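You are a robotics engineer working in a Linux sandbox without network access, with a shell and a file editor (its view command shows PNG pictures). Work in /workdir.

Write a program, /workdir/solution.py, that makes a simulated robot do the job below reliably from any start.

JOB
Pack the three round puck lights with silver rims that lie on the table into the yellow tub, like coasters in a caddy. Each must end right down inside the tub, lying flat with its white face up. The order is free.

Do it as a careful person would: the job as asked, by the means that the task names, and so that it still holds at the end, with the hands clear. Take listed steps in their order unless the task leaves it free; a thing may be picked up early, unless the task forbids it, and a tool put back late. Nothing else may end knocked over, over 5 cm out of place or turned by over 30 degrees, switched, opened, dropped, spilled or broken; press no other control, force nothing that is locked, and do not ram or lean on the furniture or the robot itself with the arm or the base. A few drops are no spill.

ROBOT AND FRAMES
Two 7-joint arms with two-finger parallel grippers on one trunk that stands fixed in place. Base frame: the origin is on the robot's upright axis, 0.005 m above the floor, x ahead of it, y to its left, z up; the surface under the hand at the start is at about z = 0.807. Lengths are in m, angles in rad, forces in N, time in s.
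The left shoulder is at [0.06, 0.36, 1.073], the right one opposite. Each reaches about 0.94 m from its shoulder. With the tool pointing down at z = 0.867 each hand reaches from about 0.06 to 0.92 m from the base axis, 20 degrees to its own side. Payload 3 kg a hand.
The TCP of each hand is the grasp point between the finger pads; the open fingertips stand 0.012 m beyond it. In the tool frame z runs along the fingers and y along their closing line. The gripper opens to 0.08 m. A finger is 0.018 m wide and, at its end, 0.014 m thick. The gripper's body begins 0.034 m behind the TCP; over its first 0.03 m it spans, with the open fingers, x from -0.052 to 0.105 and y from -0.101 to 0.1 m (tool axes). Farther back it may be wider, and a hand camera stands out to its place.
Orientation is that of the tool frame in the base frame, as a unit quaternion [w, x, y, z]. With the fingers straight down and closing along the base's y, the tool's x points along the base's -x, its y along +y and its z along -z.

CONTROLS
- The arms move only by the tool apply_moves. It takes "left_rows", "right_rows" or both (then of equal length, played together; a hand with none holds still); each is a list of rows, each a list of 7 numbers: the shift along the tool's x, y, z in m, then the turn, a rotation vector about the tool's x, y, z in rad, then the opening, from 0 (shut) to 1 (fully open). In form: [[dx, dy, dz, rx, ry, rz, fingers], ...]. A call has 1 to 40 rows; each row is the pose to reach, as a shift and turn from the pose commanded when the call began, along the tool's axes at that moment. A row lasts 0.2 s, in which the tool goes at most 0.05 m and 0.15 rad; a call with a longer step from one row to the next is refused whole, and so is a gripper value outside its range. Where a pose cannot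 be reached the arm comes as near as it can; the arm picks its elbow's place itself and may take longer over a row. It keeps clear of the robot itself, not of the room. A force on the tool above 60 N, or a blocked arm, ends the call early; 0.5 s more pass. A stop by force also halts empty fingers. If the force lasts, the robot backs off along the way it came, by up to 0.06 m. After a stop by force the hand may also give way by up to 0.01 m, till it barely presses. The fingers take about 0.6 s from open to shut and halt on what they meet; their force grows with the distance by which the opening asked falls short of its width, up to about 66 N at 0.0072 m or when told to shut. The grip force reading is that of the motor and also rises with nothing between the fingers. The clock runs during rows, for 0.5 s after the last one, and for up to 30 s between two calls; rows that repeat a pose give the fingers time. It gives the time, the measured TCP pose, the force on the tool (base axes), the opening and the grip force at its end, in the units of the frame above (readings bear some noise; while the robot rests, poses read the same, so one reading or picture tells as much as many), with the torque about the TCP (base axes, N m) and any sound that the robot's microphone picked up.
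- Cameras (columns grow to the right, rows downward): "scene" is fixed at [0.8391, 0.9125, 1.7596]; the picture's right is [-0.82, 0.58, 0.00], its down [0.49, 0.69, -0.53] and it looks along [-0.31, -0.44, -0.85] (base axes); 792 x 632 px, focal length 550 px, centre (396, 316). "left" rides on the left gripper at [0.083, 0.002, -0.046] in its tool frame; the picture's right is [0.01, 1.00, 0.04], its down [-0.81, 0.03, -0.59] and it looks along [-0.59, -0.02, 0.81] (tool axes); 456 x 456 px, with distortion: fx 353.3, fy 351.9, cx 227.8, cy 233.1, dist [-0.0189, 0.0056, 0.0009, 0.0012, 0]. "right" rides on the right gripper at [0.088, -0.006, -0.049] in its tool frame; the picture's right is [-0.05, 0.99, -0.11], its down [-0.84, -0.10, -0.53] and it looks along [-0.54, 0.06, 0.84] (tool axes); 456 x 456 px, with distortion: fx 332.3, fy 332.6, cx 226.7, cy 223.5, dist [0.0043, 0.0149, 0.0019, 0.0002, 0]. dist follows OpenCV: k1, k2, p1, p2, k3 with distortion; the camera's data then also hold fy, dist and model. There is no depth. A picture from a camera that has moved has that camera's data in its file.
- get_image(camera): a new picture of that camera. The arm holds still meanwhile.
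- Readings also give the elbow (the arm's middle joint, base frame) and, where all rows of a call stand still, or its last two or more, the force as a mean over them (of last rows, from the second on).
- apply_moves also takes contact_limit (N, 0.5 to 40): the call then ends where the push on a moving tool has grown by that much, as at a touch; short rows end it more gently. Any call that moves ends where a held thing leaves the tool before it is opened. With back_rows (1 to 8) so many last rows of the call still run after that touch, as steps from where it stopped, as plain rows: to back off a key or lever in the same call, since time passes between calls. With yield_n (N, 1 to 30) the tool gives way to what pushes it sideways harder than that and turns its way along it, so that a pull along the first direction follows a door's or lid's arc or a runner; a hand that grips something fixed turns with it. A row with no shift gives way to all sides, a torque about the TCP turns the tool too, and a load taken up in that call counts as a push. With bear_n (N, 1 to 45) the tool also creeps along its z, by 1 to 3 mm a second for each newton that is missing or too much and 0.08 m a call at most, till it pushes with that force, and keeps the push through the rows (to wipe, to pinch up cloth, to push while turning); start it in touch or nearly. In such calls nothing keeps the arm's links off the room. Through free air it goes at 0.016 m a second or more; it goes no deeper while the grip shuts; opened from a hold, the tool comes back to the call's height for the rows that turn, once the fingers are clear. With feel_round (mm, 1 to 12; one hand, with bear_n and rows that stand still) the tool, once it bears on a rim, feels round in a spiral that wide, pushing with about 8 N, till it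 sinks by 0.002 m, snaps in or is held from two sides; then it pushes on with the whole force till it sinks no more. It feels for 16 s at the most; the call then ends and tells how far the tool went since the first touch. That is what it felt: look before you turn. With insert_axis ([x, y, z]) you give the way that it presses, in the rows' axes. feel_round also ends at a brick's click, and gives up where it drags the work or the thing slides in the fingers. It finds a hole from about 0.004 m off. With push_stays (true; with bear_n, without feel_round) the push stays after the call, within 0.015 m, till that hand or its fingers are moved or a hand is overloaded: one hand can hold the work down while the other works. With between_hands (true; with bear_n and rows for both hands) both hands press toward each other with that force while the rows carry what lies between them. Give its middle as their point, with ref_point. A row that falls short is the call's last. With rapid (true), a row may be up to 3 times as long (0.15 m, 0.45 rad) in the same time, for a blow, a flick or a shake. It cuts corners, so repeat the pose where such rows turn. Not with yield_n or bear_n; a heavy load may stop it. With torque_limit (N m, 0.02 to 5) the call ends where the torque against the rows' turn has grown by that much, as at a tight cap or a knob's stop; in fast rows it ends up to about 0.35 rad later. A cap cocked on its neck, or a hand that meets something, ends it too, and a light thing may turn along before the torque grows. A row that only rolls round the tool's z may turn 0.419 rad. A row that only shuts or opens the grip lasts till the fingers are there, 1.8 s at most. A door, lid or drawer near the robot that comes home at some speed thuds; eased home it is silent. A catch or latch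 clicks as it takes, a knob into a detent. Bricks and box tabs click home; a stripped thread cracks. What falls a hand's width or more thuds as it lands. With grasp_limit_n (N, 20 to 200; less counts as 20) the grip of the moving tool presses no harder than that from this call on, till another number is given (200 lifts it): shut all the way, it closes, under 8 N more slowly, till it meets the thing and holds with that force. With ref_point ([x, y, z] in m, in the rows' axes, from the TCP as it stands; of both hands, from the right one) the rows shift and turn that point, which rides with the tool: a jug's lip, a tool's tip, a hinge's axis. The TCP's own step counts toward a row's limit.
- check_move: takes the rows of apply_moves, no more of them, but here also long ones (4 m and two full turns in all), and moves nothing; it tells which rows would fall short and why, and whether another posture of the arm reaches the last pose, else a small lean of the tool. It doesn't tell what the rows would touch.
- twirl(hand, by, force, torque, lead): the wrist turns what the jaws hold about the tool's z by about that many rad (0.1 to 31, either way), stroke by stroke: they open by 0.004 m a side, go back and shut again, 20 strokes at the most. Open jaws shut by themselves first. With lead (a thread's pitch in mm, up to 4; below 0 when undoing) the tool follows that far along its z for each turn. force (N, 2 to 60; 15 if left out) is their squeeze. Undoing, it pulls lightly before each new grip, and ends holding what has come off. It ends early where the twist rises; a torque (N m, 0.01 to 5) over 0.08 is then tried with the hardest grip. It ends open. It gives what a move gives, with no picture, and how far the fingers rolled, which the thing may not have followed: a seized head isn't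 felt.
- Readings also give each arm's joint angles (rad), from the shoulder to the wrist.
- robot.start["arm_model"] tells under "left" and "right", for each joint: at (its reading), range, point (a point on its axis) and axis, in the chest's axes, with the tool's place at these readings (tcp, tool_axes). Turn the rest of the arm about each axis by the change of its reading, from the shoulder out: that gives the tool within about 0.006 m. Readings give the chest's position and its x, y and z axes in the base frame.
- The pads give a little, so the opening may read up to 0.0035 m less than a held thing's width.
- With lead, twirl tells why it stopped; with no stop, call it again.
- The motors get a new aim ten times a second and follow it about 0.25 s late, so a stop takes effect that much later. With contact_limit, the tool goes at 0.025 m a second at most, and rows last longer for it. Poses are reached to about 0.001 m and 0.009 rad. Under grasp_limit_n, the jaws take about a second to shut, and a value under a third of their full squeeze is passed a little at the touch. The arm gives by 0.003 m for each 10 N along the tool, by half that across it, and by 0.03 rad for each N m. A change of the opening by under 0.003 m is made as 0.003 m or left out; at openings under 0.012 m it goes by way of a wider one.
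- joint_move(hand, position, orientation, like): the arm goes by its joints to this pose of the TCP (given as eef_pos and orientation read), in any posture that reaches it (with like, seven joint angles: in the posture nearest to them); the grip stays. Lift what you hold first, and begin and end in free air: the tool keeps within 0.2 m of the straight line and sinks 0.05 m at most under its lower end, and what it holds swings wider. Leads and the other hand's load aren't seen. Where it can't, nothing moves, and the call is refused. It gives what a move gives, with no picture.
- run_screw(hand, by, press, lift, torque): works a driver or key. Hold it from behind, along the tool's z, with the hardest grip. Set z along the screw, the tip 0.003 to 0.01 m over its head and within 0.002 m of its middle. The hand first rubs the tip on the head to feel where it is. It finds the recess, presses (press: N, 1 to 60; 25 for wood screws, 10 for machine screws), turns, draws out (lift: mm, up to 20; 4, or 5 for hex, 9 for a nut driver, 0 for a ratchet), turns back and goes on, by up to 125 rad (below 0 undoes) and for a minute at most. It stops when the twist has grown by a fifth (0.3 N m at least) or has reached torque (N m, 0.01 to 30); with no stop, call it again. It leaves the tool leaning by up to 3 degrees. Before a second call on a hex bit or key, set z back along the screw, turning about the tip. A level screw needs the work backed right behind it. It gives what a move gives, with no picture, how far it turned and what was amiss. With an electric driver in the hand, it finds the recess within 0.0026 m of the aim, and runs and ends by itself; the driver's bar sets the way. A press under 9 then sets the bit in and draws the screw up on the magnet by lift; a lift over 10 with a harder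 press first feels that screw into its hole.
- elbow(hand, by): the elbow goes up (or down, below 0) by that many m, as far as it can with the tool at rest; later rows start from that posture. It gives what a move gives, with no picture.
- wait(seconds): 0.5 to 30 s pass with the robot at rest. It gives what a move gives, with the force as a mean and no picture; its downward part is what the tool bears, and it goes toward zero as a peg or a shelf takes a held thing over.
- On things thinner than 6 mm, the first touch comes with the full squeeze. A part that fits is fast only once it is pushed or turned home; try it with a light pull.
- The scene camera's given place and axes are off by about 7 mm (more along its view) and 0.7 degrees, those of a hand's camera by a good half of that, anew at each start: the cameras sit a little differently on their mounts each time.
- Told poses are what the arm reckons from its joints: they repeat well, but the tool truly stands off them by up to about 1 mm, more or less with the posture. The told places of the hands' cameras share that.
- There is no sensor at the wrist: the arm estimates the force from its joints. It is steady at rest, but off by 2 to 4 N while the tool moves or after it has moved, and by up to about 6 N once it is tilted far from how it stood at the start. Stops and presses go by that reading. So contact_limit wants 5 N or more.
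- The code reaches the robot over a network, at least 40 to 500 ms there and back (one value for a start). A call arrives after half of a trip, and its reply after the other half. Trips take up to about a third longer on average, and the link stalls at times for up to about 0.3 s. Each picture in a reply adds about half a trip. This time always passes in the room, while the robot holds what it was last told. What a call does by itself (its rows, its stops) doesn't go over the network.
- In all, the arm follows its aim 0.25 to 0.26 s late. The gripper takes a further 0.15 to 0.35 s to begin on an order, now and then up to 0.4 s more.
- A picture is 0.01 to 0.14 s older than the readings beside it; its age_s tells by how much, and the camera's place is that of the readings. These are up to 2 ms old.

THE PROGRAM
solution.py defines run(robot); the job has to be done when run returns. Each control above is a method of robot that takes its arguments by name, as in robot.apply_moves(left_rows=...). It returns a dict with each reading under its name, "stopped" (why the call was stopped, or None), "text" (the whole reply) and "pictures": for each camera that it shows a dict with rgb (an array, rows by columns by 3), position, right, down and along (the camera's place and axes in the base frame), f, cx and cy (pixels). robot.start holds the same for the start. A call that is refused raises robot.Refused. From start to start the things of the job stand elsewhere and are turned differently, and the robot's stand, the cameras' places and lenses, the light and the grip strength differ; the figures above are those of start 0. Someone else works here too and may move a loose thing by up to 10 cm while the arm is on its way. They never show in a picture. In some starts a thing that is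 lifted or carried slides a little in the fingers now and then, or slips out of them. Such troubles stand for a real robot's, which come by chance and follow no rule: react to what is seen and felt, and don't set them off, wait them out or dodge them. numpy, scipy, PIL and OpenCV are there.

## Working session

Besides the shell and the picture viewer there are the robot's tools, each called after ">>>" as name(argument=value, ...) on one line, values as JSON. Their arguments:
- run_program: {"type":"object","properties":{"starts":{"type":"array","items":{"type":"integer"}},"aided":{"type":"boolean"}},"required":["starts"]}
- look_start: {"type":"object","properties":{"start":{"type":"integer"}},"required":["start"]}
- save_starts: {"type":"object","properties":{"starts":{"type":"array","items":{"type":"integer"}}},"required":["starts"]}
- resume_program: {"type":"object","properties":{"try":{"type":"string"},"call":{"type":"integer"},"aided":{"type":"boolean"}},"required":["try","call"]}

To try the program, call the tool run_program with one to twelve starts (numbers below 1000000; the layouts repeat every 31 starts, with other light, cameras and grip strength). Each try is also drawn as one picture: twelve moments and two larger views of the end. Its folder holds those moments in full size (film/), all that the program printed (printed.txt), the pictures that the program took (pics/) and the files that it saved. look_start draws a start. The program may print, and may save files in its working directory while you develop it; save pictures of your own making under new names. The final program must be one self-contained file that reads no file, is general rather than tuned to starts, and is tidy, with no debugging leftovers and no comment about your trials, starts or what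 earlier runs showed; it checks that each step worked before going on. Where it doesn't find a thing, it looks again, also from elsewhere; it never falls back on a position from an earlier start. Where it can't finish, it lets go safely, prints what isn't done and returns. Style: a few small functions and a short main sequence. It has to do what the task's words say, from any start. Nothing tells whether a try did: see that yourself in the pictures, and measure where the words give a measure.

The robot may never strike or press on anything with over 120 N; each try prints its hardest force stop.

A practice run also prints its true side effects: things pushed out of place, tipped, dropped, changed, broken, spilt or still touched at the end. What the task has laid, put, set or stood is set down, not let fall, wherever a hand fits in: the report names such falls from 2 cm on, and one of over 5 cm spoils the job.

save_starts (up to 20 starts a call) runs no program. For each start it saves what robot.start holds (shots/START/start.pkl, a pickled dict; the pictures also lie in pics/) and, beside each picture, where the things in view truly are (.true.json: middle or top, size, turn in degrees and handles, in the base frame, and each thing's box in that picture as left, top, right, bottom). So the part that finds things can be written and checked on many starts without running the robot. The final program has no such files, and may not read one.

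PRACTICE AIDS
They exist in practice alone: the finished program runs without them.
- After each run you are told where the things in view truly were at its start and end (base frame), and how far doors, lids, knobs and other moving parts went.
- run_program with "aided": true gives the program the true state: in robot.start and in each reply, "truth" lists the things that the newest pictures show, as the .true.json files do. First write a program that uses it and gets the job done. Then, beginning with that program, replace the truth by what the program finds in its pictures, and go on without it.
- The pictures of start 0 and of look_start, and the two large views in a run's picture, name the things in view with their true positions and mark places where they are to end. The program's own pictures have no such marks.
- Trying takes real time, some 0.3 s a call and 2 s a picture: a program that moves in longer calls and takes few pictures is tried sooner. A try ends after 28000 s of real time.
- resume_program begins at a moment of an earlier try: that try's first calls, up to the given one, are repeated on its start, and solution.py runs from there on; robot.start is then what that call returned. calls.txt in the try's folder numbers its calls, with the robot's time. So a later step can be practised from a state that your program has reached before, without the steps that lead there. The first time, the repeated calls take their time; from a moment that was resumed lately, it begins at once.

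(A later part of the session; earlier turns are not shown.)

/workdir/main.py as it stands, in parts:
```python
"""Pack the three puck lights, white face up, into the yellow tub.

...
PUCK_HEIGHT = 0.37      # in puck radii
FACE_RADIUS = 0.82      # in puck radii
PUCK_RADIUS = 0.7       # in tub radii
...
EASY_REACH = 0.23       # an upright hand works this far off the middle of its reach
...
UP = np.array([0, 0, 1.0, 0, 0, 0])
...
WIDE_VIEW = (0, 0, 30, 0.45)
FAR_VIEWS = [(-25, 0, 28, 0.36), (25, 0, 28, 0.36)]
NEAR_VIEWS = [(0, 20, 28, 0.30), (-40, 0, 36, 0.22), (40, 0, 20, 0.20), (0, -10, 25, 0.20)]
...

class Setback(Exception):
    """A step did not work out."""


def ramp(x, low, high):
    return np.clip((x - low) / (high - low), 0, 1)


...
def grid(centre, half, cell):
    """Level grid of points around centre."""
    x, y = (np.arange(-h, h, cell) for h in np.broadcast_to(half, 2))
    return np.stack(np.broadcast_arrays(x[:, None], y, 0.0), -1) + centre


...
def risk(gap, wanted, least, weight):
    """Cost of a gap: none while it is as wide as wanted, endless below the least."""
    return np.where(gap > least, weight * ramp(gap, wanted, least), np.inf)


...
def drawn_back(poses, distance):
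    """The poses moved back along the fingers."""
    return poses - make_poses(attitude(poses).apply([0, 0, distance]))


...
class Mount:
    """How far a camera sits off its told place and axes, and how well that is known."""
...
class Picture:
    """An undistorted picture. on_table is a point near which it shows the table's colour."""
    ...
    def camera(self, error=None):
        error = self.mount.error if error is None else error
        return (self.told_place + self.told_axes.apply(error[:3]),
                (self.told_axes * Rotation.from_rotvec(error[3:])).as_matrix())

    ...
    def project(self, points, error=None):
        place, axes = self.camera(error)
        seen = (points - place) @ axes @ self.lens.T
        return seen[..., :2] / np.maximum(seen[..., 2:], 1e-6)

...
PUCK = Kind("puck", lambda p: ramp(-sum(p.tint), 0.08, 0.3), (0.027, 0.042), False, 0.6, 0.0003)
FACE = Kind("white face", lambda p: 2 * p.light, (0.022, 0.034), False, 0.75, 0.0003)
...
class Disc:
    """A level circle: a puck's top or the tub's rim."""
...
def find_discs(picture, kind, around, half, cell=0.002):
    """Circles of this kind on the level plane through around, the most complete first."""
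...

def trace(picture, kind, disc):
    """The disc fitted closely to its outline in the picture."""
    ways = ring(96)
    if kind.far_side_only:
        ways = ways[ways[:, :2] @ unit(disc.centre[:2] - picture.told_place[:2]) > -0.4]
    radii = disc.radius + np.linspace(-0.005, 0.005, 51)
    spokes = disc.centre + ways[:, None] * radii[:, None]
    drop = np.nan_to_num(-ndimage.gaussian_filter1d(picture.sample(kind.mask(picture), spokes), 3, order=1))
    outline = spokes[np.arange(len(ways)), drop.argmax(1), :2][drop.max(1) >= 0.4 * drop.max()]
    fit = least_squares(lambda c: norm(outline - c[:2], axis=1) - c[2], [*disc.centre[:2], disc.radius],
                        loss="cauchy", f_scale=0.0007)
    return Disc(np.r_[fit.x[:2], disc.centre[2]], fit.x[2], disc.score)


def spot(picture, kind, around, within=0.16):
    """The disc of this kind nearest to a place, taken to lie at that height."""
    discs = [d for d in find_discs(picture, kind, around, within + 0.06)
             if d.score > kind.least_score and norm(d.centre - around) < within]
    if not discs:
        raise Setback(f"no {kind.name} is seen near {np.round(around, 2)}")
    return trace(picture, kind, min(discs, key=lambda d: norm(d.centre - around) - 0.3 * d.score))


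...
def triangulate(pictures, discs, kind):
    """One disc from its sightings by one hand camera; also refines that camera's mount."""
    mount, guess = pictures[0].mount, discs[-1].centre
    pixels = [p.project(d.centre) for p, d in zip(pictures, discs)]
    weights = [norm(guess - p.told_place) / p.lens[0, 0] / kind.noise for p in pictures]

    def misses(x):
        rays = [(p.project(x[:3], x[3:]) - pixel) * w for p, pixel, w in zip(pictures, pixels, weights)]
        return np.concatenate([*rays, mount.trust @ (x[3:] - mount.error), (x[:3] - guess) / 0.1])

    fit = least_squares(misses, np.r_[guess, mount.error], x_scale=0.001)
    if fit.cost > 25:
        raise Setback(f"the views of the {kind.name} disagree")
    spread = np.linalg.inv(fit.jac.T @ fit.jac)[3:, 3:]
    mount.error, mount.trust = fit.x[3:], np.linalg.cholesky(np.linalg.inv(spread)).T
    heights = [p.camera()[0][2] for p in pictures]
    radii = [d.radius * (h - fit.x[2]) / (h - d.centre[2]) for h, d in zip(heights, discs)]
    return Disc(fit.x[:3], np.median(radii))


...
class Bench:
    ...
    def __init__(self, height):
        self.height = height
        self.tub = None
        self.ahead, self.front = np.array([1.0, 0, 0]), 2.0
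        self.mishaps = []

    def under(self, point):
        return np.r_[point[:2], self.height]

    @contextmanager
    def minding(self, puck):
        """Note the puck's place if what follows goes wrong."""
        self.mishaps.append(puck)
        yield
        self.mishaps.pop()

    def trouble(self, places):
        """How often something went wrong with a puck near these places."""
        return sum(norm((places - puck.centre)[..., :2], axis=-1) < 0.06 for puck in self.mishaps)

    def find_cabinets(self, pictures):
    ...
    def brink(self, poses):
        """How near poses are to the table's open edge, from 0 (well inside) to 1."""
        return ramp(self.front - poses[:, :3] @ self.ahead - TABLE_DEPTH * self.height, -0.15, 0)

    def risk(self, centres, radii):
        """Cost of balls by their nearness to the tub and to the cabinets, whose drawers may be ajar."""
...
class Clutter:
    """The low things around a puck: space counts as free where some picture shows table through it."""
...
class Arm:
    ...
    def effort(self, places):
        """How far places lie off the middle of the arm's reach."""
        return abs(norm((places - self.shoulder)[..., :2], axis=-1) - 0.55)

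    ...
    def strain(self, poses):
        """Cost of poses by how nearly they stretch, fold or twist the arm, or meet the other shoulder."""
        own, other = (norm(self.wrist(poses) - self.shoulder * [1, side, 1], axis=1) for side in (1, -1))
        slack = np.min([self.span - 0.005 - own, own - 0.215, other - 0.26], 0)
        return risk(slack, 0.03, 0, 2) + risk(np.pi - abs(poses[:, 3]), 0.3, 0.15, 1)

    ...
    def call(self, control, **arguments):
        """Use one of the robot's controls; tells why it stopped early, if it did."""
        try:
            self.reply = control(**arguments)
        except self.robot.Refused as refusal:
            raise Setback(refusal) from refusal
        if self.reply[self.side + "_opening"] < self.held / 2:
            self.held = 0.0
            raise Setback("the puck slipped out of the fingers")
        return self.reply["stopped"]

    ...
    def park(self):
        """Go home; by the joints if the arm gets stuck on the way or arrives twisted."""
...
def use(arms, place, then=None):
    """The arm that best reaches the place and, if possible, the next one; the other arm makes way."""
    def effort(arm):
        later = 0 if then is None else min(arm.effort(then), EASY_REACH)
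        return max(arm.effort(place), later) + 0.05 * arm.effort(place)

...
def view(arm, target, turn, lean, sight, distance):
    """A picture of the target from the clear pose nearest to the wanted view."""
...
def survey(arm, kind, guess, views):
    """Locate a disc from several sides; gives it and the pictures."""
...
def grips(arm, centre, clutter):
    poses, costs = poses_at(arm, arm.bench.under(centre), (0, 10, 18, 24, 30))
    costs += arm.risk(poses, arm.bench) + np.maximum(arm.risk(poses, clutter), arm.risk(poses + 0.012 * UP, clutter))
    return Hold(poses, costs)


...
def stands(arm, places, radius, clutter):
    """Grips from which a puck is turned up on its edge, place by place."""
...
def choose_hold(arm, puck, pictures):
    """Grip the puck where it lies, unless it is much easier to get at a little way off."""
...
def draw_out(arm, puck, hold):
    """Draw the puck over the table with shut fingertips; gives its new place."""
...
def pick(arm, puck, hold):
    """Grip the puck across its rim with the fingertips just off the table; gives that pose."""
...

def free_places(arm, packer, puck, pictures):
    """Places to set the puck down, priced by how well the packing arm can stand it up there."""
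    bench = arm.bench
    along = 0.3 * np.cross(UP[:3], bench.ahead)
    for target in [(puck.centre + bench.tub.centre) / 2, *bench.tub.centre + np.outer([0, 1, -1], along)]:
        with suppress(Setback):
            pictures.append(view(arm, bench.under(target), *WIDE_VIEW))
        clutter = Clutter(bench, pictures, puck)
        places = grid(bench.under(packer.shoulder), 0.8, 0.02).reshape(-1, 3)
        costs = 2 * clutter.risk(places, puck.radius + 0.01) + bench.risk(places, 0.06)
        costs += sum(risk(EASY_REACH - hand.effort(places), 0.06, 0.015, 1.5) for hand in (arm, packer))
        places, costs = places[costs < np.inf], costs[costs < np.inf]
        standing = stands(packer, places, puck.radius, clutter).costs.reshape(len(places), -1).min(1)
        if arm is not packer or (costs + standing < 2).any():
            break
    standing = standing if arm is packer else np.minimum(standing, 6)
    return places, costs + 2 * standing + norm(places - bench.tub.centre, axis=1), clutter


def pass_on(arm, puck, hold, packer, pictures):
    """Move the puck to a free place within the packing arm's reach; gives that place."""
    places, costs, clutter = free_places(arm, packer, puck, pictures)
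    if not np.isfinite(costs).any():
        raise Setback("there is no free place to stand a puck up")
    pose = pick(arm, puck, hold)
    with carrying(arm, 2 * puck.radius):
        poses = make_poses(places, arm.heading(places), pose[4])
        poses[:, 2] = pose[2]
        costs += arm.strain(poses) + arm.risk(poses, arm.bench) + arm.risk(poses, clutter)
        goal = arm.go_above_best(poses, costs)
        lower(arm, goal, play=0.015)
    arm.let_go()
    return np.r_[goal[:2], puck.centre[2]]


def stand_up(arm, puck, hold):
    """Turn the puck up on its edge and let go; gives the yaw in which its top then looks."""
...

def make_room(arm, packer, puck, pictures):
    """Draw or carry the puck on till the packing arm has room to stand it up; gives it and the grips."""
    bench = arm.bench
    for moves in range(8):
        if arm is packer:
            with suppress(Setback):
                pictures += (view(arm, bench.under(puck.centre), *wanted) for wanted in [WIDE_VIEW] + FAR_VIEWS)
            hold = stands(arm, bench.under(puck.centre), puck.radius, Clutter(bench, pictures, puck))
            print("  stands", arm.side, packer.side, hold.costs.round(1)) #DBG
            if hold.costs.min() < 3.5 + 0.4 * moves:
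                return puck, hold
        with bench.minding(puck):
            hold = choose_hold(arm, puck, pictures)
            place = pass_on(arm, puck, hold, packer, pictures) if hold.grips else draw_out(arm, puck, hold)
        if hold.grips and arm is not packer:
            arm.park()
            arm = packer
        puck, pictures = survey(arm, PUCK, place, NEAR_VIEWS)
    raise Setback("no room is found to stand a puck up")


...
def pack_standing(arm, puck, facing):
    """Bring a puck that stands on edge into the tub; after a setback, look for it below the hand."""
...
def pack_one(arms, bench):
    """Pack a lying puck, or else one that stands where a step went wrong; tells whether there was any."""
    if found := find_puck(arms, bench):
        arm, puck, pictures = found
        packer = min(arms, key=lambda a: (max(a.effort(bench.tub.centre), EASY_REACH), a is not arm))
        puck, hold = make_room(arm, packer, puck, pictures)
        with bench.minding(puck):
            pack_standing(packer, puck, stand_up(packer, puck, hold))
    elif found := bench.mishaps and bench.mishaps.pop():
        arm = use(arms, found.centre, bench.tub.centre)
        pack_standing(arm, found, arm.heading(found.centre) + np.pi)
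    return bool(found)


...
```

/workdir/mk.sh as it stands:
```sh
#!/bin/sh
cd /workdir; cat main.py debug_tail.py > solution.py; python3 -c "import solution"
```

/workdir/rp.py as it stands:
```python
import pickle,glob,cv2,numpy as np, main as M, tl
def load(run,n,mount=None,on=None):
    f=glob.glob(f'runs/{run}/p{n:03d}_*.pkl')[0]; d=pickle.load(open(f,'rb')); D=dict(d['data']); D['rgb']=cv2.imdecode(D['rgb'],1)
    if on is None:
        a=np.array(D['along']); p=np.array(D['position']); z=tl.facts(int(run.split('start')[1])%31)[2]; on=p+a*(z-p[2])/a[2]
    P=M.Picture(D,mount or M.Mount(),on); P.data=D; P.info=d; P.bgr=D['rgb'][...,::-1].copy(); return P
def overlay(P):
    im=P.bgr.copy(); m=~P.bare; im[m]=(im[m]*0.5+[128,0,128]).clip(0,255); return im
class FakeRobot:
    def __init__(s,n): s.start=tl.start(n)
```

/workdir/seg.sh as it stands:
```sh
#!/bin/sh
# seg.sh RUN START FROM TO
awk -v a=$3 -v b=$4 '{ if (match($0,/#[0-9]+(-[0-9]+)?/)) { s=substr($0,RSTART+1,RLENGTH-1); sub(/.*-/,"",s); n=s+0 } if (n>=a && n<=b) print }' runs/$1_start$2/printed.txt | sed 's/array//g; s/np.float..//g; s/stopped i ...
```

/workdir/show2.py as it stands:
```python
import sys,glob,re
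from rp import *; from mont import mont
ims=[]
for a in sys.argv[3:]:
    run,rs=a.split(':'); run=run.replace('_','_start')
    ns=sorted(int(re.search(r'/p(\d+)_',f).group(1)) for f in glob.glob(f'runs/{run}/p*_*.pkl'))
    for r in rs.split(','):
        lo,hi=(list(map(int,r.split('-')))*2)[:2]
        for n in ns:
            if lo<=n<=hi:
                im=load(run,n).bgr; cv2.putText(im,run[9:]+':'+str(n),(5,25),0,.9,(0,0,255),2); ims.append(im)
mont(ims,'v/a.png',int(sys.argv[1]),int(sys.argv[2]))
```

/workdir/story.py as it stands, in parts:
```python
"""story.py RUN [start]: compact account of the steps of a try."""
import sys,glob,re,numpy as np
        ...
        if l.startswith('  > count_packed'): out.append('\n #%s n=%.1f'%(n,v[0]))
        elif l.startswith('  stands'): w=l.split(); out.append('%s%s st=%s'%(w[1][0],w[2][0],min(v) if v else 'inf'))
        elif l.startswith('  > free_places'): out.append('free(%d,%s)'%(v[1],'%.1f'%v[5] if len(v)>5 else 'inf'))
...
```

View /workdir/v/a.png

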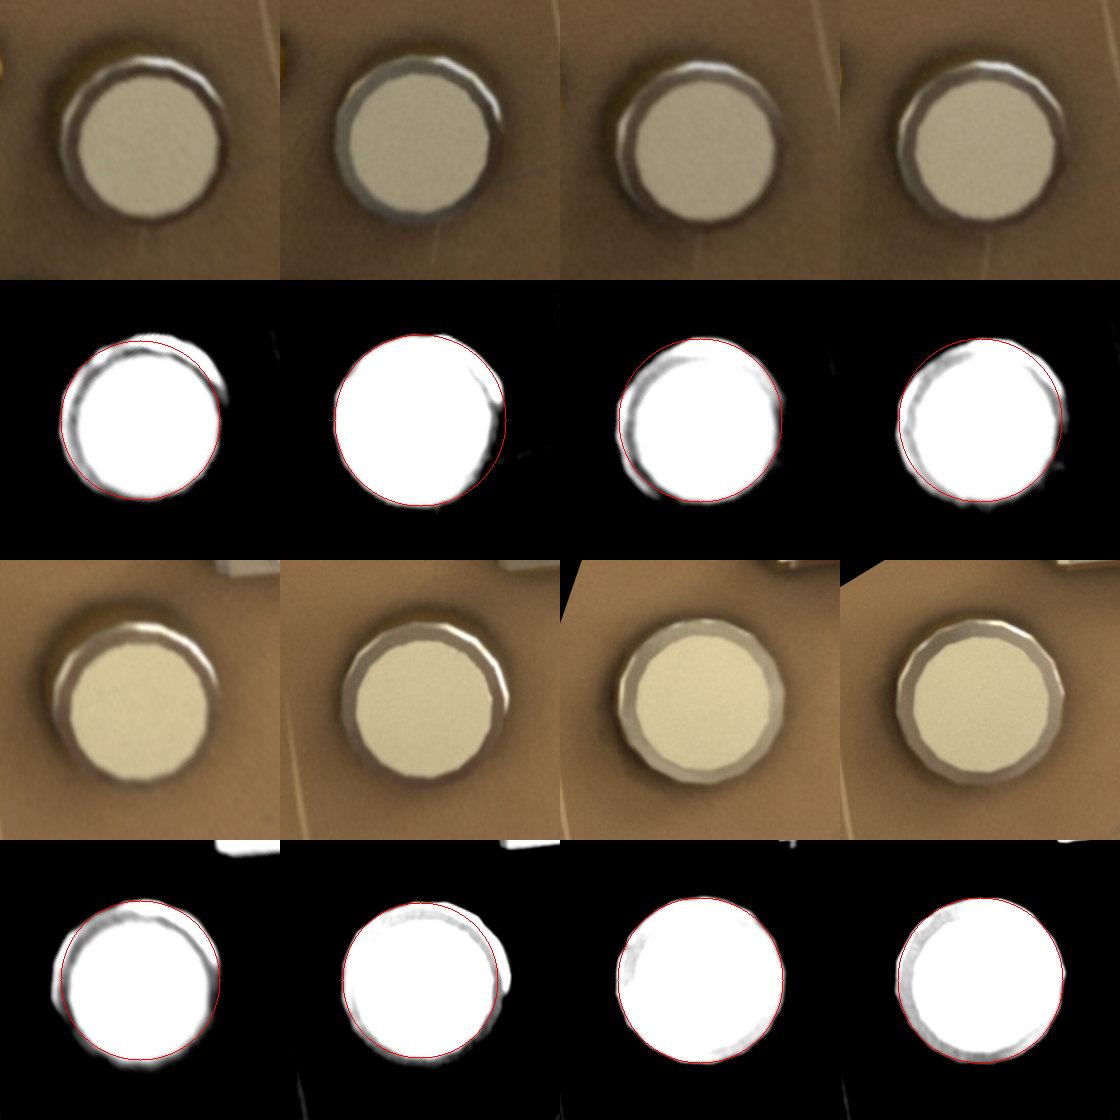

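```bash
cd /workdir && cat > t_face.py <<'E'
import sys,re,glob,cv2,pickle,numpy as np, rp, main as M
from dataclasses import replace
from multiprocessing import Pool
cv2.setNumThreads(1)
def job(d):
    run=d[5:]; L=open(d+'/printed.txt').read().split('\n'); out=[]; group=[]; tubr=None
    for l in L:
        head=l.split(' | ')[0]
        if l.startswith("  > spot #") and "'puck'" in l:
            group.append((int(re.search(r'#(\d+)',l).group(1)),[float(x) for x in re.findall(r'-?\d+\.\d*',head)]))
        elif l.startswith('  > triangulate') or l.startswith('  ! triangulate'):
            v=[float(x) for x in re.findall(r'-?\d+\.\d*',head)]
            if "'tub'" in l: tubr=v[3]
            elif 'puck' in head and v:
                m=M.Mount(); m.error=np.array(v[-6:])
                for n,s in group[-4:]:
                    P=rp.load(run,n,m,on=np.array(s[:3])-[0,0,.012])
                    T=[t for t in P.info['truth'] if t['name']=='puck light']
                    if not T: continue
                    t=min(T,key=lambda t:np.linalg.norm(np.array(t['centre'])-s[:3]))
                    c=np.array(t['centre'])+[0,0,0.0062]
                    if np.linalg.norm(c-s[:3])>0.02: continue
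                    try: a=M.spot(P,M.PUCK,c,0.02)
                    except M.Setback: continue
                    R0=0.7*tubr
                    try: f=M.spot(P,replace(M.FACE,radii=(0.76*R0,0.88*R0),least_score=0.3),a.centre,0.008)
                    except M.Setback: f=M.Disc(c*0,0,0)
                    out.append((run,n,t.get('tilt',0),max(t['size'])/2,R0,*(a.centre-c)[:2],a.radius,a.score,*(f.centre-c)[:2],f.radius,f.score))
            group=[]
    return out
if __name__=='__main__':
    R=sum(Pool(4).map(job,sorted(glob.glob('runs/03[0124]_start*'))),[])
    pickle.dump(R,open('face.pkl','wb'))
E
nproc; time python3 t_face.py; cat > t_face2.py <<'E'
import pickle,numpy as np
np.set_printoptions(precision=3,suppress=True,linewidth=200)
R=pickle.load(open('face.pkl','rb')); A=np.array([r[2:] for r in R],float); up=A[:,0]<90
pc=lambda x:np.percentile(x,[0,1,10,50,90,99,100])
print(len(A),up.sum(),'R/R0',pc(A[:,1]/A[:,2]))
for name,m in (('up',up),('down',~up)):
    B=A[m]; print(name,'rim err',pc(np.hypot(B[:,3],B[:,4])*1e3),'r',pc(B[:,5]/B[:,1]),'score',pc(B[:,6]))
    print('   face score',pc(B[:,10]))
    for th in (0.75,0.9):
        C=B[B[:,10]>th]
        if len(C): print('   face',th,len(C),pc(np.hypot(C[:,7],C[:,8])*1e3),'r/R',pc(C[:,9]/C[:,1]),'r/rim',pc(C[:,9]/C[:,5]))
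        C=B[B[:,10]<=th]
        if len(C): print('   rest',len(C),pc(np.hypot(C[:,3],C[:,4])*1e3))
E
python3 t_face2.py
```

```text
2
1228 1084 R/R0 [0.931 0.934 0.981 1.009 1.036 1.077 1.119]
up rim err [0.022 0.094 0.34  1.003 2.384 5.004 8.1  ] r [0.936 0.959 0.979 0.994 1.014 1.035 1.048] score [0.702 0.865 0.968 0.994 1.    1.    1.   ]
   face score [0.525 0.674 0.882 0.991 1.    1.    1.   ]
   face 0.75 1052 [0.088 0.2   0.564 1.54  4.023 5.631 7.048] r/R [0.783 0.788 0.794 0.805 0.897 0.985 1.009] r/rim [0.784 0.788 0.797 0.808 0.902 0.985 1.007]
   rest 32 [0.406 0.418 0.639 1.218 2.259 2.575 2.578]
   face 0.9 943 [0.088 0.196 0.552 1.514 3.964 5.39  7.048] r/R [0.783 0.788 0.793 0.804 0.886 0.976 1.009] r/rim [0.786 0.788 0.797 0.808 0.895 0.974 1.007]
   rest 141 [0.036 0.066 0.378 1.205 2.561 3.85  4.223]
down rim err [0.077 0.083 0.261 0.66  1.11  1.918 2.315] r [0.958 0.958 0.968 0.981 0.997 1.006 1.007] score [0.91  0.937 0.961 0.995 1.    1.    1.   ]
   face score [0.    0.429 0.455 0.528 0.607 0.679 0.712]
   rest 144 [0.077 0.083 0.261 0.66  1.11  1.918 2.315]
   rest 144 [0.077 0.083 0.261 0.66  1.11  1.918 2.315]
real	1m16.483s
user	2m28.242s
sys	0m1.954s
```

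```bash
cd /workdir && cat > t_face.py <<'E'
import sys,re,glob,cv2,pickle,numpy as np, rp, main as M
from dataclasses import replace
from multiprocessing import Pool
import inspect
cv2.setNumThreads(1)
src=inspect.getsource(M.trace).replace('def trace','def trace3').replace('np.linspace(-0.005, 0.005, 51)','np.linspace(-0.0025, 0.0025, 26)')
exec(src,M.__dict__)
def job(d):
    run=d[5:]; L=open(d+'/printed.txt').read().split('\n'); out=[]; group=[]; ntub=0
    for l in L:
        head=l.split(' | ')[0]
        if l.startswith("  > spot #"):
            group.append((int(re.search(r'#(\d+)',l).group(1)),[float(x) for x in re.findall(r'-?\d+\.\d*',head)]))
        elif l.startswith('  > triangulate') or l.startswith('  ! triangulate'):
            tub='tub' in head
            k=([2,4]+[3]*999)[ntub] if tub else 4; ntub+=tub
            views=[]
            for n,s in group[-k:]:
                P=rp.load(run,n,on=np.array(s[:3])-[0,0,.07 if tub else .012]); c=np.array(s[:3])
                if tub: a=M.trace(P,M.TUB,max(M.find_discs(P,M.TUB,c,0.08),key=lambda d:d.score)); f=None
                else:
                    a=M.trace(P,M.PUCK,max(M.find_discs(P,M.PUCK,c,0.06),key=lambda d:d.score))
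                    fs=M.find_discs(P,replace(M.FACE,radii=(0.77*a.radius,0.89*a.radius)),a.centre,0.04,0.001)
                    f=M.trace3(P,M.FACE,fs[0]) if fs else None
                T=[t for t in P.info['truth'] if t['name']==('yellow tub' if tub else 'puck light')]
                t=min(T,key=lambda t:np.linalg.norm(np.array(t['centre'])-s[:3])) if T else None
                views.append(dict(n=n,cam=P.info['cam'],place=P.told_place,axes=P.told_axes,lens=P.lens,rim=a,face=f,t=t))
            out.append((tub,views)); group=[]
    return run,out
if __name__=='__main__':
    pickle.dump(Pool(2).map(job,sorted(glob.glob('runs/03[0124]_start*'))),open('face.pkl','wb'))
E
time python3 t_face.py; cat > t_face2.py <<'E'
import pickle,numpy as np,main as M,inspect
np.set_printoptions(precision=2,suppress=True,linewidth=200)
D=pickle.load(open('face.pkl','rb'))
pc=lambda x:np.percentile(x,[0,10,50,90,97,99,100])
src=inspect.getsource(M.triangulate).replace('if fit.cost > 25:','COST.append(fit.cost)\n    if fit.cost > 2500:')
def ev(name,pick,soft=False):
    M.COST=[]; exec(src.replace('x_scale=0.001','x_scale=0.001,loss="soft_l1"') if soft and 'soft_l1' not in src else src,M.__dict__); E=[]; W=[]
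    for run,groups in D:
        mounts={'left':M.Mount(),'right':M.Mount()}
        for tub,views in groups:
            P=[]
            for v in views:
                p=M.Picture.__new__(M.Picture); p.mount=mounts[v['cam']]; p.told_place,p.told_axes,p.lens=v['place'],v['axes'],v['lens']; P.append(p)
            d=M.triangulate(P,[v['rim'] for v in views] if tub else pick(views),M.TUB if tub else M.PUCK)
            t=views[-1]['t']
            if not tub and t and np.linalg.norm(d.centre-t['centre'])<0.03:
                e=(d.centre-t['centre'])*1e3; E.append((np.hypot(e[0],e[1]),e[2]-min(t['size'])*500,d.radius/max(t['size'])*2,M.COST[-1])); W.append((run,views[-1]['n']))
    E=np.array(E); print(name,len(E),'xy',pc(E[:,0]),'z',pc(E[:,1]),'\n     r',pc(E[:,2]),'cost',pc(E[:,3]),[W[i] for i in np.argsort(-E[:,0])[:3]])
def good(v,th=0.8): return v['face'] is not None and v['face'].score>th
def F(v): return M.Disc(v['face'].centre,v['face'].radius/0.81)
ev('rim',lambda vs:[v['rim'] for v in vs])
ev('rim soft',lambda vs:[v['rim'] for v in vs],True)
for th in (0.7,0.85):
    ev('face each %g'%th,lambda vs:[F(v) if good(v,th) else v['rim'] for v in vs])
    ev('face each soft %g'%th,lambda vs:[F(v) if good(v,th) else v['rim'] for v in vs],True)
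for up in (True,False): print(up,pc([v['face'].score if v['face'] else 0 for r,g in D for tub,vs in g if not tub for v in vs if v['t'] and (v['t'].get('tilt',0)<90)==up]))
E
python3 t_face2.py
```

```text
rim 313 xy [0.04 0.55 1.33 3.32 4.8  5.35 5.95] z [-10.09  -2.94   0.45   4.26   5.37   7.36  10.23] 
     r [0.93 0.96 0.99 1.02 1.04 1.08 1.09] cost [  0.34   3.18  12.88  76.08 124.99 173.14 247.06] [('034_start54', 203), ('032_start81', 513), ('032_start81', 252)]
rim soft 313 xy [ 0.03  0.36  0.91  2.02  2.88  3.34 12.09] z [-25.35  -2.75  -0.15   2.12   4.06   6.71  10.1 ] 
     r [0.92 0.96 1.   1.03 1.05 1.09 1.2 ] cost [ 0.33  1.84  4.26 11.05 16.31 18.79 22.52] [('034_start54', 237), ('034_start54', 222), ('034_start54', 203)]
face each 0.7 313 xy [0.09 0.53 1.4  3.17 4.4  5.06 5.33] z [-9.92 -2.05  1.52  6.23  7.2  10.51 11.08] 
     r [0.92 0.95 0.98 1.02 1.03 1.06 1.08] cost [  0.14   3.64  17.17  85.63 126.43 153.2  170.96] [('032_start81', 513), ('030_start22', 381), ('032_start81', 474)]
face each soft 0.7 313 xy [0.04 0.33 0.95 2.04 2.82 3.39 4.72] z [-19.11  -2.39   0.36   4.47   8.56  11.58  21.2 ] 
     r [0.88 0.95 0.99 1.02 1.04 1.07 1.15] cost [ 0.13  1.99  5.05 13.14 18.04 21.92 22.52] [('032_start65', 160), ('030_start14', 335), ('032_start68', 125)]
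face each 0.85 313 xy [0.02 0.55 1.39 3.04 4.45 5.07 5.34] z [-9.92 -2.76  0.56  4.08  6.73  8.17 11.1 ] 
     r [0.93 0.95 0.99 1.02 1.04 1.08 1.08] cost [  0.14   2.99  16.94  70.05 124.42 146.43 167.32] [('032_start81', 513), ('030_start22', 381), ('032_start81', 474)]
face each soft 0.85 313 xy [0.04 0.35 0.85 1.68 2.58 3.36 4.42] z [-19.11  -3.92  -0.88   2.7    5.28   8.4   14.55] 
     r [0.92 0.96 1.   1.03 1.05 1.06 1.15] cost [ 0.13  1.95  4.79 10.05 16.26 18.96 21.  ] [('032_start65', 160), ('032_start68', 125), ('030_start22', 103)]
True [0.52 0.69 0.95 1.   1.   1.   1.  ]
False [0.37 0.4  0.43 0.46 0.48 0.51 0.52]
real	2m23.168s
user	4m36.671s
sys	0m4.314s
```

```bash
cd /workdir && python3 - <<'E'
s=open('t_face2.py').read()
s=s.replace("d=M.triangulate(P,[v['rim'] for v in views] if tub else pick(views),","d=M.triangulate(P,[conv(p,x) for p,x in zip(P,[v['rim'] for v in views] if tub else pick(views))],")
s=s.replace("def ev(","""def conv(p,d):
    px=p.project(d.centre,np.zeros(6)); o,A=p.camera(); ray=A@np.linalg.inv(p.lens)@np.r_[px,1]
    return M.Disc(o+ray*(d.centre[2]-o[2])/ray[2],d.radius*(o[2]-d.centre[2])/(p.told_place[2]-d.centre[2]),d.score)
def ev(""")
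open('t_face2.py','w').write(s)
E
python3 t_face2.py
```

```text
rim 313 xy [0.02 0.28 0.73 1.4  2.61 3.06 7.76] z [-4.44 -2.33 -0.55  0.94  1.46  1.9   4.35] 
     r [0.96 0.98 0.99 1.01 1.02 1.02 1.04] cost [ 0.07  0.33  1.08  4.62 11.98 19.47 40.66] [('034_start54', 237), ('034_start54', 222), ('034_start54', 203)]
rim soft 313 xy [ 0.05  0.28  0.7   1.37  2.07  2.6  12.47] z [-6.04 -2.26 -0.53  0.87  1.49  1.99  7.99] 
     r [0.94 0.98 0.99 1.01 1.02 1.03 1.05] cost [ 0.07  0.31  0.9   3.21  5.43  9.24 15.01] [('034_start54', 237), ('034_start54', 222), ('034_start54', 203)]
face each 0.7 313 xy [0.04 0.29 0.78 1.5  1.95 2.68 3.83] z [-5.26 -2.06  0.12  4.32  5.32  6.49  8.13] 
     r [0.93 0.96 0.99 1.   1.02 1.03 1.04] cost [ 0.01  0.5   2.17 18.93 38.77 51.12 68.22] [('032_start62', 579), ('032_start70', 154), ('034_start62', 540)]
face each soft 0.7 313 xy [0.05 0.3  0.71 1.41 1.9  2.33 2.78] z [-6.07 -1.93 -0.03  2.91  5.63  9.42 14.39] 
     r [0.89 0.97 0.99 1.   1.02 1.03 1.05] cost [ 0.01  0.37  1.31  8.3  11.28 15.14 21.03] [('034_start120', 105), ('032_start62', 579), ('032_start65', 388)]
face each 0.85 313 xy [0.01 0.28 0.7  1.27 1.62 1.9  2.35] z [-6.87 -3.64 -0.97  0.68  1.43  2.24  2.65] 
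     r [0.97 0.98 0.99 1.   1.02 1.02 1.03] cost [ 0.09  0.58  2.22  6.34  9.67 12.69 20.83] [('032_start62', 579), ('032_start62', 157), ('031_start25', 48)]
face each soft 0.85 313 xy [0.02 0.29 0.67 1.29 1.63 1.86 2.47] z [-7.67 -3.59 -1.01  0.79  1.57  2.27  2.79] 
     r [0.96 0.98 0.99 1.01 1.01 1.02 1.03] cost [ 0.08  0.47  1.53  3.99  5.39  6.16 10.93] [('032_start62', 579), ('032_start62', 157), ('032_start62', 701)]
True [0.52 0.69 0.95 1.   1.   1.   1.  ]
False [0.37 0.4  0.43 0.46 0.48 0.51 0.52]
```

```bash
cd /workdir && W=260 ./seg.sh 034 55 260 270 's/ F \[[^]]*\]//' | grep -v '> spot' | cut -c1-230; grep -h "check:" runs/03[0-4]_start*/printed.txt | grep -v 031_start24 | sed 's/.*(row [0-9]*: //; s/;.*//' | sort | uniq -c | sort -rn | head; grep -c "no clear pose" runs/03[24]_*/printed.txt | grep -v ':0'
```

```text
 #261 t=331.1 l [0.3101, -0.1204, 1.0763] op 0.0798 q [1.126, -0.023, -0.033, 2.082, -0.007, 1.079, 0.609] 
 stands left left [inf inf inf 1.2 2. inf inf inf inf inf inf inf inf inf inf inf inf inf]
 check: left hand would fall short: row 25, 26, 27, 28, 29 (row 25: ... hort: row 25, 26, 27, 28, 29 (row 25: the arm would meet the other arm; short by 0.02 m and 0.0 rad; another posture of the arm reaches the last pose)
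 check: left hand would fall short: row 25, 26, 27, 28, 29 (row 25: ... ort: row 25, 26, 27, 28, 29 (row 25: the arm would meet the other arm; short by 0.044 m and 0.0 rad; another posture of the arm reaches the last pose)
 #265 t=337.2 l [0.2443, 0.5754, 1.1024] op 0.0798 q [0.049, -1.183, -0.67, 2.691, -0.611, 1.553, 0.644] 
 #266 t=338.7 l [0.2445, 0.5751, 1.1023] op 0.0798 q [-0.525, -0.93, -0.274, 2.735, -0.227, 1.332, 0.232] 
 #267 t=339.7 l [0.2443, 0.5754, 1.1024] op 0.0798 q [-0.642, -0.911, -0.182, 2.738, -0.15, 1.314, 0.154] 
 check: left hand would fall short: row 12, 13, 14, 15, 16, 17, 18, ... 6, 27, 28, 29 (row 12: joint 2, 7 at its end (1 is at the shoulder); short by 0.014 m and 1.623 rad; another posture of the arm reaches the last pose)
 check: left hand would fall short: row 13, 14, 15, 16, 17, 18, 19, ... 6, 27, 28, 29 (row 13: joint 2, 7 at its end (1 is at the shoulder); short by 0.014 m and 1.571 rad; another posture of the arm reaches the last pose)
 ! pick #262-269 the left hand finds no clear pose | P[0.435,-0.019,0.818] P[0.381,-0.161,0.818] P[0.499,0.077,0.822]
 ! stand_up #262-269 the left hand finds no clear pose | P[0.435,-0.019,0.818] P[0.381,-0.161,0.818] P[0.499,0.077,0.822]
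Setback: the left hand finds no clear pose
   3503 joint 5, 6 at its end (1 is at the shoulder)
    193 joint 7 at its end (1 is at the shoulder)
    118 the arm would meet the other arm
     85 joint 2, 7 at its end (1 is at the shoulder)
     10 joint 1, 7 at its end (1 is at the shoulder)
      9 the arm would meet the robot's body
      7 joint 3, 7 at its end (1 is at the shoulder)
      4 the arm  ... .024 m and 0.0 rad
      3       check: left hand would fall short: row 4, 5, 6, 7, 8, 9, 10, 11, 12 ... 26 m and 0.192 rad
      3       check: left hand would fall short: row 4, 5, 6, 7, 8, 9, 10, 11, 12 ... 021 m and 0.14 rad
runs/032_start23/printed.txt:2
runs/032_start24/printed.txt:6
runs/034_start24/printed.txt:8
runs/034_start55/printed.txt:6
```

```bash
cd /workdir && cp main.py main_v4d.py && python3 - <<'E'
s=open('main.py').read()
def rep(a,b):
    global s
    assert s.count(a)==1,(s.count(a),a)
    s=s.replace(a,b)
rep("FACE_RADIUS = 0.82 ","FACE_RADIUS = 0.81 ")
rep("def trace(picture, kind, disc):","def trace(picture, kind, disc, slack=0.005):")
rep("radii = disc.radius + np.linspace(-0.005, 0.005, 51)","radii = disc.radius + np.arange(-slack, slack + 0.0001, 0.0002)")
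rep('''def spot(picture, kind, around, within=0.16):''','''def by_face(picture, puck):
    """A lying puck by its white face, where that shows well: its rim may mirror the table's colour."""
    kind = replace(FACE, radii=puck.radius * np.array([0.77, 0.89]))
    for face in find_discs(picture, kind, puck.centre, 0.04, 0.001):
        if face.score > 0.85:
            face = trace(picture, kind, face, 0.0025)
            return Disc(face.centre, face.radius / FACE_RADIUS)
    return puck


def spot(picture, kind, around, within=0.16):''')
rep('''    return trace(picture, kind, min(discs, key=lambda d: norm(d.centre - around) - 0.3 * d.score))
''','''    disc = trace(picture, kind, min(discs, key=lambda d: norm(d.centre - around) - 0.3 * d.score))
    return by_face(picture, disc) if kind is PUCK else disc
''')
rep("np.r_[guess, mount.error], x_scale=0.001)",'np.r_[guess, mount.error], x_scale=0.001, loss="soft_l1")')
rep("if fit.cost > 25:","if fit.cost > 18:")
rep('''        slack = np.min([self.span - 0.005 - own, own - 0.215, other - 0.26], 0)
''','''        tail = norm((drawn_back(poses, 0.26)[:, :3] - self.shoulder * [1, -1, 1])[:, :2], axis=1)
        slack = np.min([self.span - 0.005 - own, own - 0.215, other - 0.26, tail - 0.175], 0)
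''')
rep('''class Setback(Exception):
    """A step did not work out."""
''','''class Setback(Exception):
    """A step did not work out."""


class Slip(Setback):
    """The puck has left the fingers."""
''')
rep('''            raise Setback("the puck slipped out of the fingers")''','''            raise Slip("the puck slipped out of the fingers")''')
rep('''        if self.reply[self.side + "_opening"] < self.held / 2:
''','''        if self.reply[self.side + "_opening"] < self.held / 2 or "left the tool" in str(self.reply["stopped"]):
''')
rep('''        self.mishaps = []
''','''        self.mishaps, self.snags = [], []
''')
rep('''        """Note the puck's place if what follows goes wrong."""
        self.mishaps.append(puck)
        yield
        self.mishaps.pop()

    def trouble(self, places):
        """How often something went wrong with a puck near these places."""
        return sum(norm((places - puck.centre)[..., :2], axis=-1) < 0.06 for puck in self.mishaps)
''','''        """Note the puck's place if what follows goes wrong; a slip is not that place's fault."""
        try:
            yield
        except Setback as setback:
            self.mishaps.append(puck)
            if not isinstance(setback, Slip):
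                self.snags.append(puck.centre)
            raise

    def trouble(self, places):
        """How often there was a snag with a puck near these places."""
        return sum(norm((places - snag)[..., :2], axis=-1) < 0.06 for snag in self.snags)
''')
a=s.index("def free_places("); b=s.index("    if not np.isfinite(costs).any():")
s=s[:a]+'''def free_places(arm, packers, puck, clutter):
    """Places to set the puck down, priced by how well one of the packing arms can stand it up there."""
    def stretch(hand):
        return risk(EASY_REACH - hand.effort(places), 0.06, 0.015, 1.5)

    def standing(hand):
        least = stands(hand, places, puck.radius, clutter).costs.reshape(len(places), -1).min(1)
        return least if arm in packers else np.minimum(least, 6)

    bench = arm.bench
    places = grid(bench.under(arm.shoulder), 0.8, 0.02).reshape(-1, 3)
    costs = 2 * clutter.risk(places, puck.radius + 0.01) + bench.risk(places, 0.06) + stretch(arm)
    costs += norm(places - bench.tub.centre, axis=1) + bench.brink(places)
    places, costs = places[costs < np.inf], costs[costs < np.inf]
    if len(places):
        costs += np.min([stretch(packer) + 2 * standing(packer) for packer in packers], 0)
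    return places, costs


def pass_on(arm, puck, hold, packers, pictures):
    """Move the puck to a free place within a packing arm's reach; gives that place."""
    bench = arm.bench
    along = 0.3 * np.cross(UP[:3], bench.ahead)
    for target in [(puck.centre + bench.tub.centre) / 2, *bench.tub.centre + np.outer([0, 1, -1], along)]:
        with suppress(Setback):
            pictures.append(view(arm, bench.under(target), *WIDE_VIEW))
        clutter = Clutter(bench, pictures, puck)
        places, costs = free_places(arm, packers, puck, clutter)
        if (costs < (2.5 if arm in packers else 14)).any():
            break
'''+s[b:]
a=s.index("def make_room("); b=s.index("@contextmanager\ndef attempt")
s=s[:a]+'''def make_room(arms, arm, puck, pictures):
    """Draw or carry the puck on till an arm that reaches the tub can stand it up; gives arm, puck and grips."""
    bench = arm.bench
    efforts = [hand.effort(bench.tub.centre) for hand in arms]
    packers = [hand for hand, effort in zip(arms, efforts) if effort <= max(min(efforts), EASY_REACH)]
    for moves in range(8):
        if arm in packers:
            with suppress(Setback):
                pictures += (view(arm, bench.under(puck.centre), *wanted) for wanted in [WIDE_VIEW] + FAR_VIEWS)
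        clutter = Clutter(bench, pictures, puck)
        holds = {packer: stands(packer, bench.under(puck.centre), puck.radius, clutter) for packer in packers}
        able = [packer for packer in packers if holds[packer].costs.min() < 3.5 + 0.4 * moves]
        print("  stands", arm.side, [(p.side[0], round(float(h.costs.min()), 1)) for p, h in holds.items()]) #DBG
        if arm in able:
            return arm, puck, holds[arm]
        if able:
            arm.park()
            arm, place = able[0], puck.centre
        else:
            with bench.minding(puck):
                hold = choose_hold(arm, puck, pictures)
                place = pass_on(arm, puck, hold, packers, pictures) if hold.grips else draw_out(arm, puck, hold)
            arm = use(arms, place, bench.tub.centre)
        puck, newest = survey(arm, PUCK, place, NEAR_VIEWS)
        pictures = pictures[-12:] + newest
    raise Setback("no room is found to stand a puck up")


'''+s[b:]
rep('''        arm, puck, pictures = found
        packer = min(arms, key=lambda a: (max(a.effort(bench.tub.centre), EASY_REACH), a is not arm))
        puck, hold = make_room(arm, packer, puck, pictures)
        with bench.minding(puck):
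            pack_standing(packer, puck, stand_up(packer, puck, hold))
''','''        arm, puck, hold = make_room(arms, *found)
        with bench.minding(puck):
            pack_standing(arm, puck, stand_up(arm, puck, hold))
''')
open('main.py','w').write(s)
s=open('story.py').read()
s=s.replace("w=l.split(); out.append('%s%s st=%s'%(w[1][0],w[2][0],min(v) if v else 'inf'))","out.append(l.split()[1][0].upper()+':'+re.sub(r'[^a-z0-9.]','',l[l.index('['):]))")
open('story.py','w').write(s)
E
grep -n "no puck stands on edge" main.py
```

```text
896:    raise Setback("no puck stands on edge")
```

```bash
cd /workdir && ./mk.sh && grep -n "def free_places" main.py && sed -n '/^def free_places/,/^def stand_up/p' main.py && sed -n '/^def make_room/,$p' main.py; python3 -m pyflakes main.py 2>&1 | head; awk 'length>120' main.py
```

```text
822:def free_places(arm, packers, puck, clutter):
def free_places(arm, packers, puck, clutter):
    """Places to set the puck down, priced by how well one of the packing arms can stand it up there."""
    def stretch(hand):
        return risk(EASY_REACH - hand.effort(places), 0.06, 0.015, 1.5)

    def standing(hand):
        least = stands(hand, places, puck.radius, clutter).costs.reshape(len(places), -1).min(1)
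        return least if arm in packers else np.minimum(least, 6)

    bench = arm.bench
    places = grid(bench.under(arm.shoulder), 0.8, 0.02).reshape(-1, 3)
    costs = 2 * clutter.risk(places, puck.radius + 0.01) + bench.risk(places, 0.06) + stretch(arm)
    costs += norm(places - bench.tub.centre, axis=1) + bench.brink(places)
    places, costs = places[costs < np.inf], costs[costs < np.inf]
    if len(places):
        costs += np.min([stretch(packer) + 2 * standing(packer) for packer in packers], 0)
    return places, costs


def pass_on(arm, puck, hold, packers, pictures):
    """Move the puck to a free place within a packing arm's reach; gives that place."""
    bench = arm.bench
    along = 0.3 * np.cross(UP[:3], bench.ahead)
    for target in [(puck.centre + bench.tub.centre) / 2, *bench.tub.centre + np.outer([0, 1, -1], along)]:
        with suppress(Setback):
            pictures.append(view(arm, bench.under(target), *WIDE_VIEW))
        clutter = Clutter(bench, pictures, puck)
        places, costs = free_places(arm, packers, puck, clutter)
        if (costs < (2.5 if arm in packers else 14)).any():
            break
    if not np.isfinite(costs).any():
        raise Setback("there is no free place to stand a puck up")
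    pose = pick(arm, puck, hold)
    with carrying(arm, 2 * puck.radius):
        poses = make_poses(places, arm.heading(places), pose[4])
        poses[:, 2] = pose[2]
        costs += arm.strain(poses) + arm.risk(poses, arm.bench) + arm.risk(poses, clutter)
        goal = arm.go_above_best(poses, costs)
        lower(arm, goal, play=0.015)
    arm.let_go()
    return np.r_[goal[:2], puck.centre[2]]


def stand_up(arm, puck, hold):
def make_room(arms, arm, puck, pictures):
    """Draw or carry the puck on till an arm that reaches the tub can stand it up; gives arm, puck and grips."""
    bench = arm.bench
    efforts = [hand.effort(bench.tub.centre) for hand in arms]
    packers = [hand for hand, effort in zip(arms, efforts) if effort <= max(min(efforts), EASY_REACH)]
    for moves in range(8):
        if arm in packers:
            with suppress(Setback):
                pictures += (view(arm, bench.under(puck.centre), *wanted) for wanted in [WIDE_VIEW] + FAR_VIEWS)
        clutter = Clutter(bench, pictures, puck)
        holds = {packer: stands(packer, bench.under(puck.centre), puck.radius, clutter) for packer in packers}
        able = [packer for packer in packers if holds[packer].costs.min() < 3.5 + 0.4 * moves]
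        print("  stands", arm.side, [(p.side[0], round(float(h.costs.min()), 1)) for p, h in holds.items()]) #DBG
        if arm in able:
            return arm, puck, holds[arm]
        if able:
            arm.park()
            arm, place = able[0], puck.centre
        else:
            with bench.minding(puck):
                hold = choose_hold(arm, puck, pictures)
                place = pass_on(arm, puck, hold, packers, pictures) if hold.grips else draw_out(arm, puck, hold)
            arm = use(arms, place, bench.tub.centre)
        puck, newest = survey(arm, PUCK, place, NEAR_VIEWS)
        pictures = pictures[-12:] + newest
    raise Setback("no room is found to stand a puck up")


@contextmanager
def attempt(*arms):
    """Tell of a setback, and leave the hands open and clear in any case."""
    try:
        yield
    except Setback as setback:
        print("Setback:", setback)
    for arm in arms:
        arm.let_go()


def pack_standing(arm, puck, facing):
    """Bring a puck that stands on edge into the tub; after a setback, look for it below the hand."""
    for _ in range(3):
        puck, facing = find_face(arm, puck, facing)
        with attempt(arm):
            pinch(arm, puck, facing)
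            lay_in(arm, puck)
            return
        puck = Disc(arm.pose[:3], puck.radius)
    raise Setback("a standing puck does not get into the tub")


def pack_one(arms, bench):
    """Pack a lying puck, or else one that stands where a step went wrong; tells whether there was any."""
    if found := find_puck(arms, bench):
        arm, puck, hold = make_room(arms, *found)
        with bench.minding(puck):
            pack_standing(arm, puck, stand_up(arm, puck, hold))
    elif found := bench.mishaps and bench.mishaps.pop():
        arm = use(arms, found.centre, bench.tub.centre)
        pack_standing(arm, found, arm.heading(found.centre) + np.pi)
    return bool(found)


def run(robot):
    bench = Bench((robot.start["left_eef_pos"][2] + robot.start["right_eef_pos"][2]) / 2 - 0.3)
    arms = [Arm(robot, side, bench) for side in ("left", "right")]
    packed = 0
    for _ in range(ROUNDS):
        with attempt(*arms):
            packed = round(count_packed(arms, bench))
            if packed >= PUCKS or not pack_one(arms, bench):
                break
    for arm in arms:
        with attempt():
            arm.park()
    if packed != PUCKS:
        print(f"Not done: {packed} of {PUCKS} puck lights are seen to lie flat in the tub.")
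python3.13: No module named pyflakes
            yield 0.4 * costs.min() + bumps + 10 * length + then, Hold(poses, costs, partial(np.add, shift), grips=False)
```

```bash
cd /workdir && W=220 ./seg.sh 034 110 284 294 | cut -c1-220; python3 show2.py 4 300 034_110:286-292 034_62:195-205
```

```text
 #284 t=473.2 r [0.6357, -0.0849, 1.0782] F [1.2, -1.2, -2.5] op 0.0129 
 #285 t=474.8 r [0.636, -0.0848, 1.0779] F [1.1, -0.7, 0.0] op 0.0129 
 #287 t=477.4 r [0.5872, 0.1304, 1.0765] F [1.5, -0.2, -0.7] op 0.0129 
 ! spot #288-288 no tub is seen near [0.58 0.13 0.99] | P[0.579,0.139,1.053]/63 P[0.783,0.161,0.924] P[0.587,0.14,0.928] T[0.584,0.136,0.953]
 #289 t=479.2 r [0.5873, 0.1307, 1.0768] F [1.2, 0.3, 0.1] op 0.0129 
 #290 t=481.4 r [0.6361, -0.0857, 1.0777] F [0.5, -0.8, -0.1] op 0.0129 
 #291 t=482.7 r [0.636, -0.0853, 1.0774] F [-0.3, -1.0, -0.9] op 0.0129 
 #292 t=486.7 r [0.6353, -0.0852, 0.9984] F [-0.3, 0.2, 0.4] op 0.0129 
 #293 t=491.7 r [0.636, -0.0858, 0.9747] F [1.4, -0.3, -0.2] op 0.0129 row 21 force on the tool changed by as much as was asked; the commanded pose now 
 ! lay_in #283-293 no tub is seen near [0.58 0.13 0.99] | P[0.624,-0.081,0.951]/63 P[0.783,0.161,0.924] P[0.587,0.14,0.928] T[0.584,0.136,0.953]
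Setback: no tub is seen near [0.58 0.13 0.99]
 #294 t=493.7 r [0.6359, -0.0858, 0.9746] F [1.6, -0.6, -0.3] op 0.0802 
```

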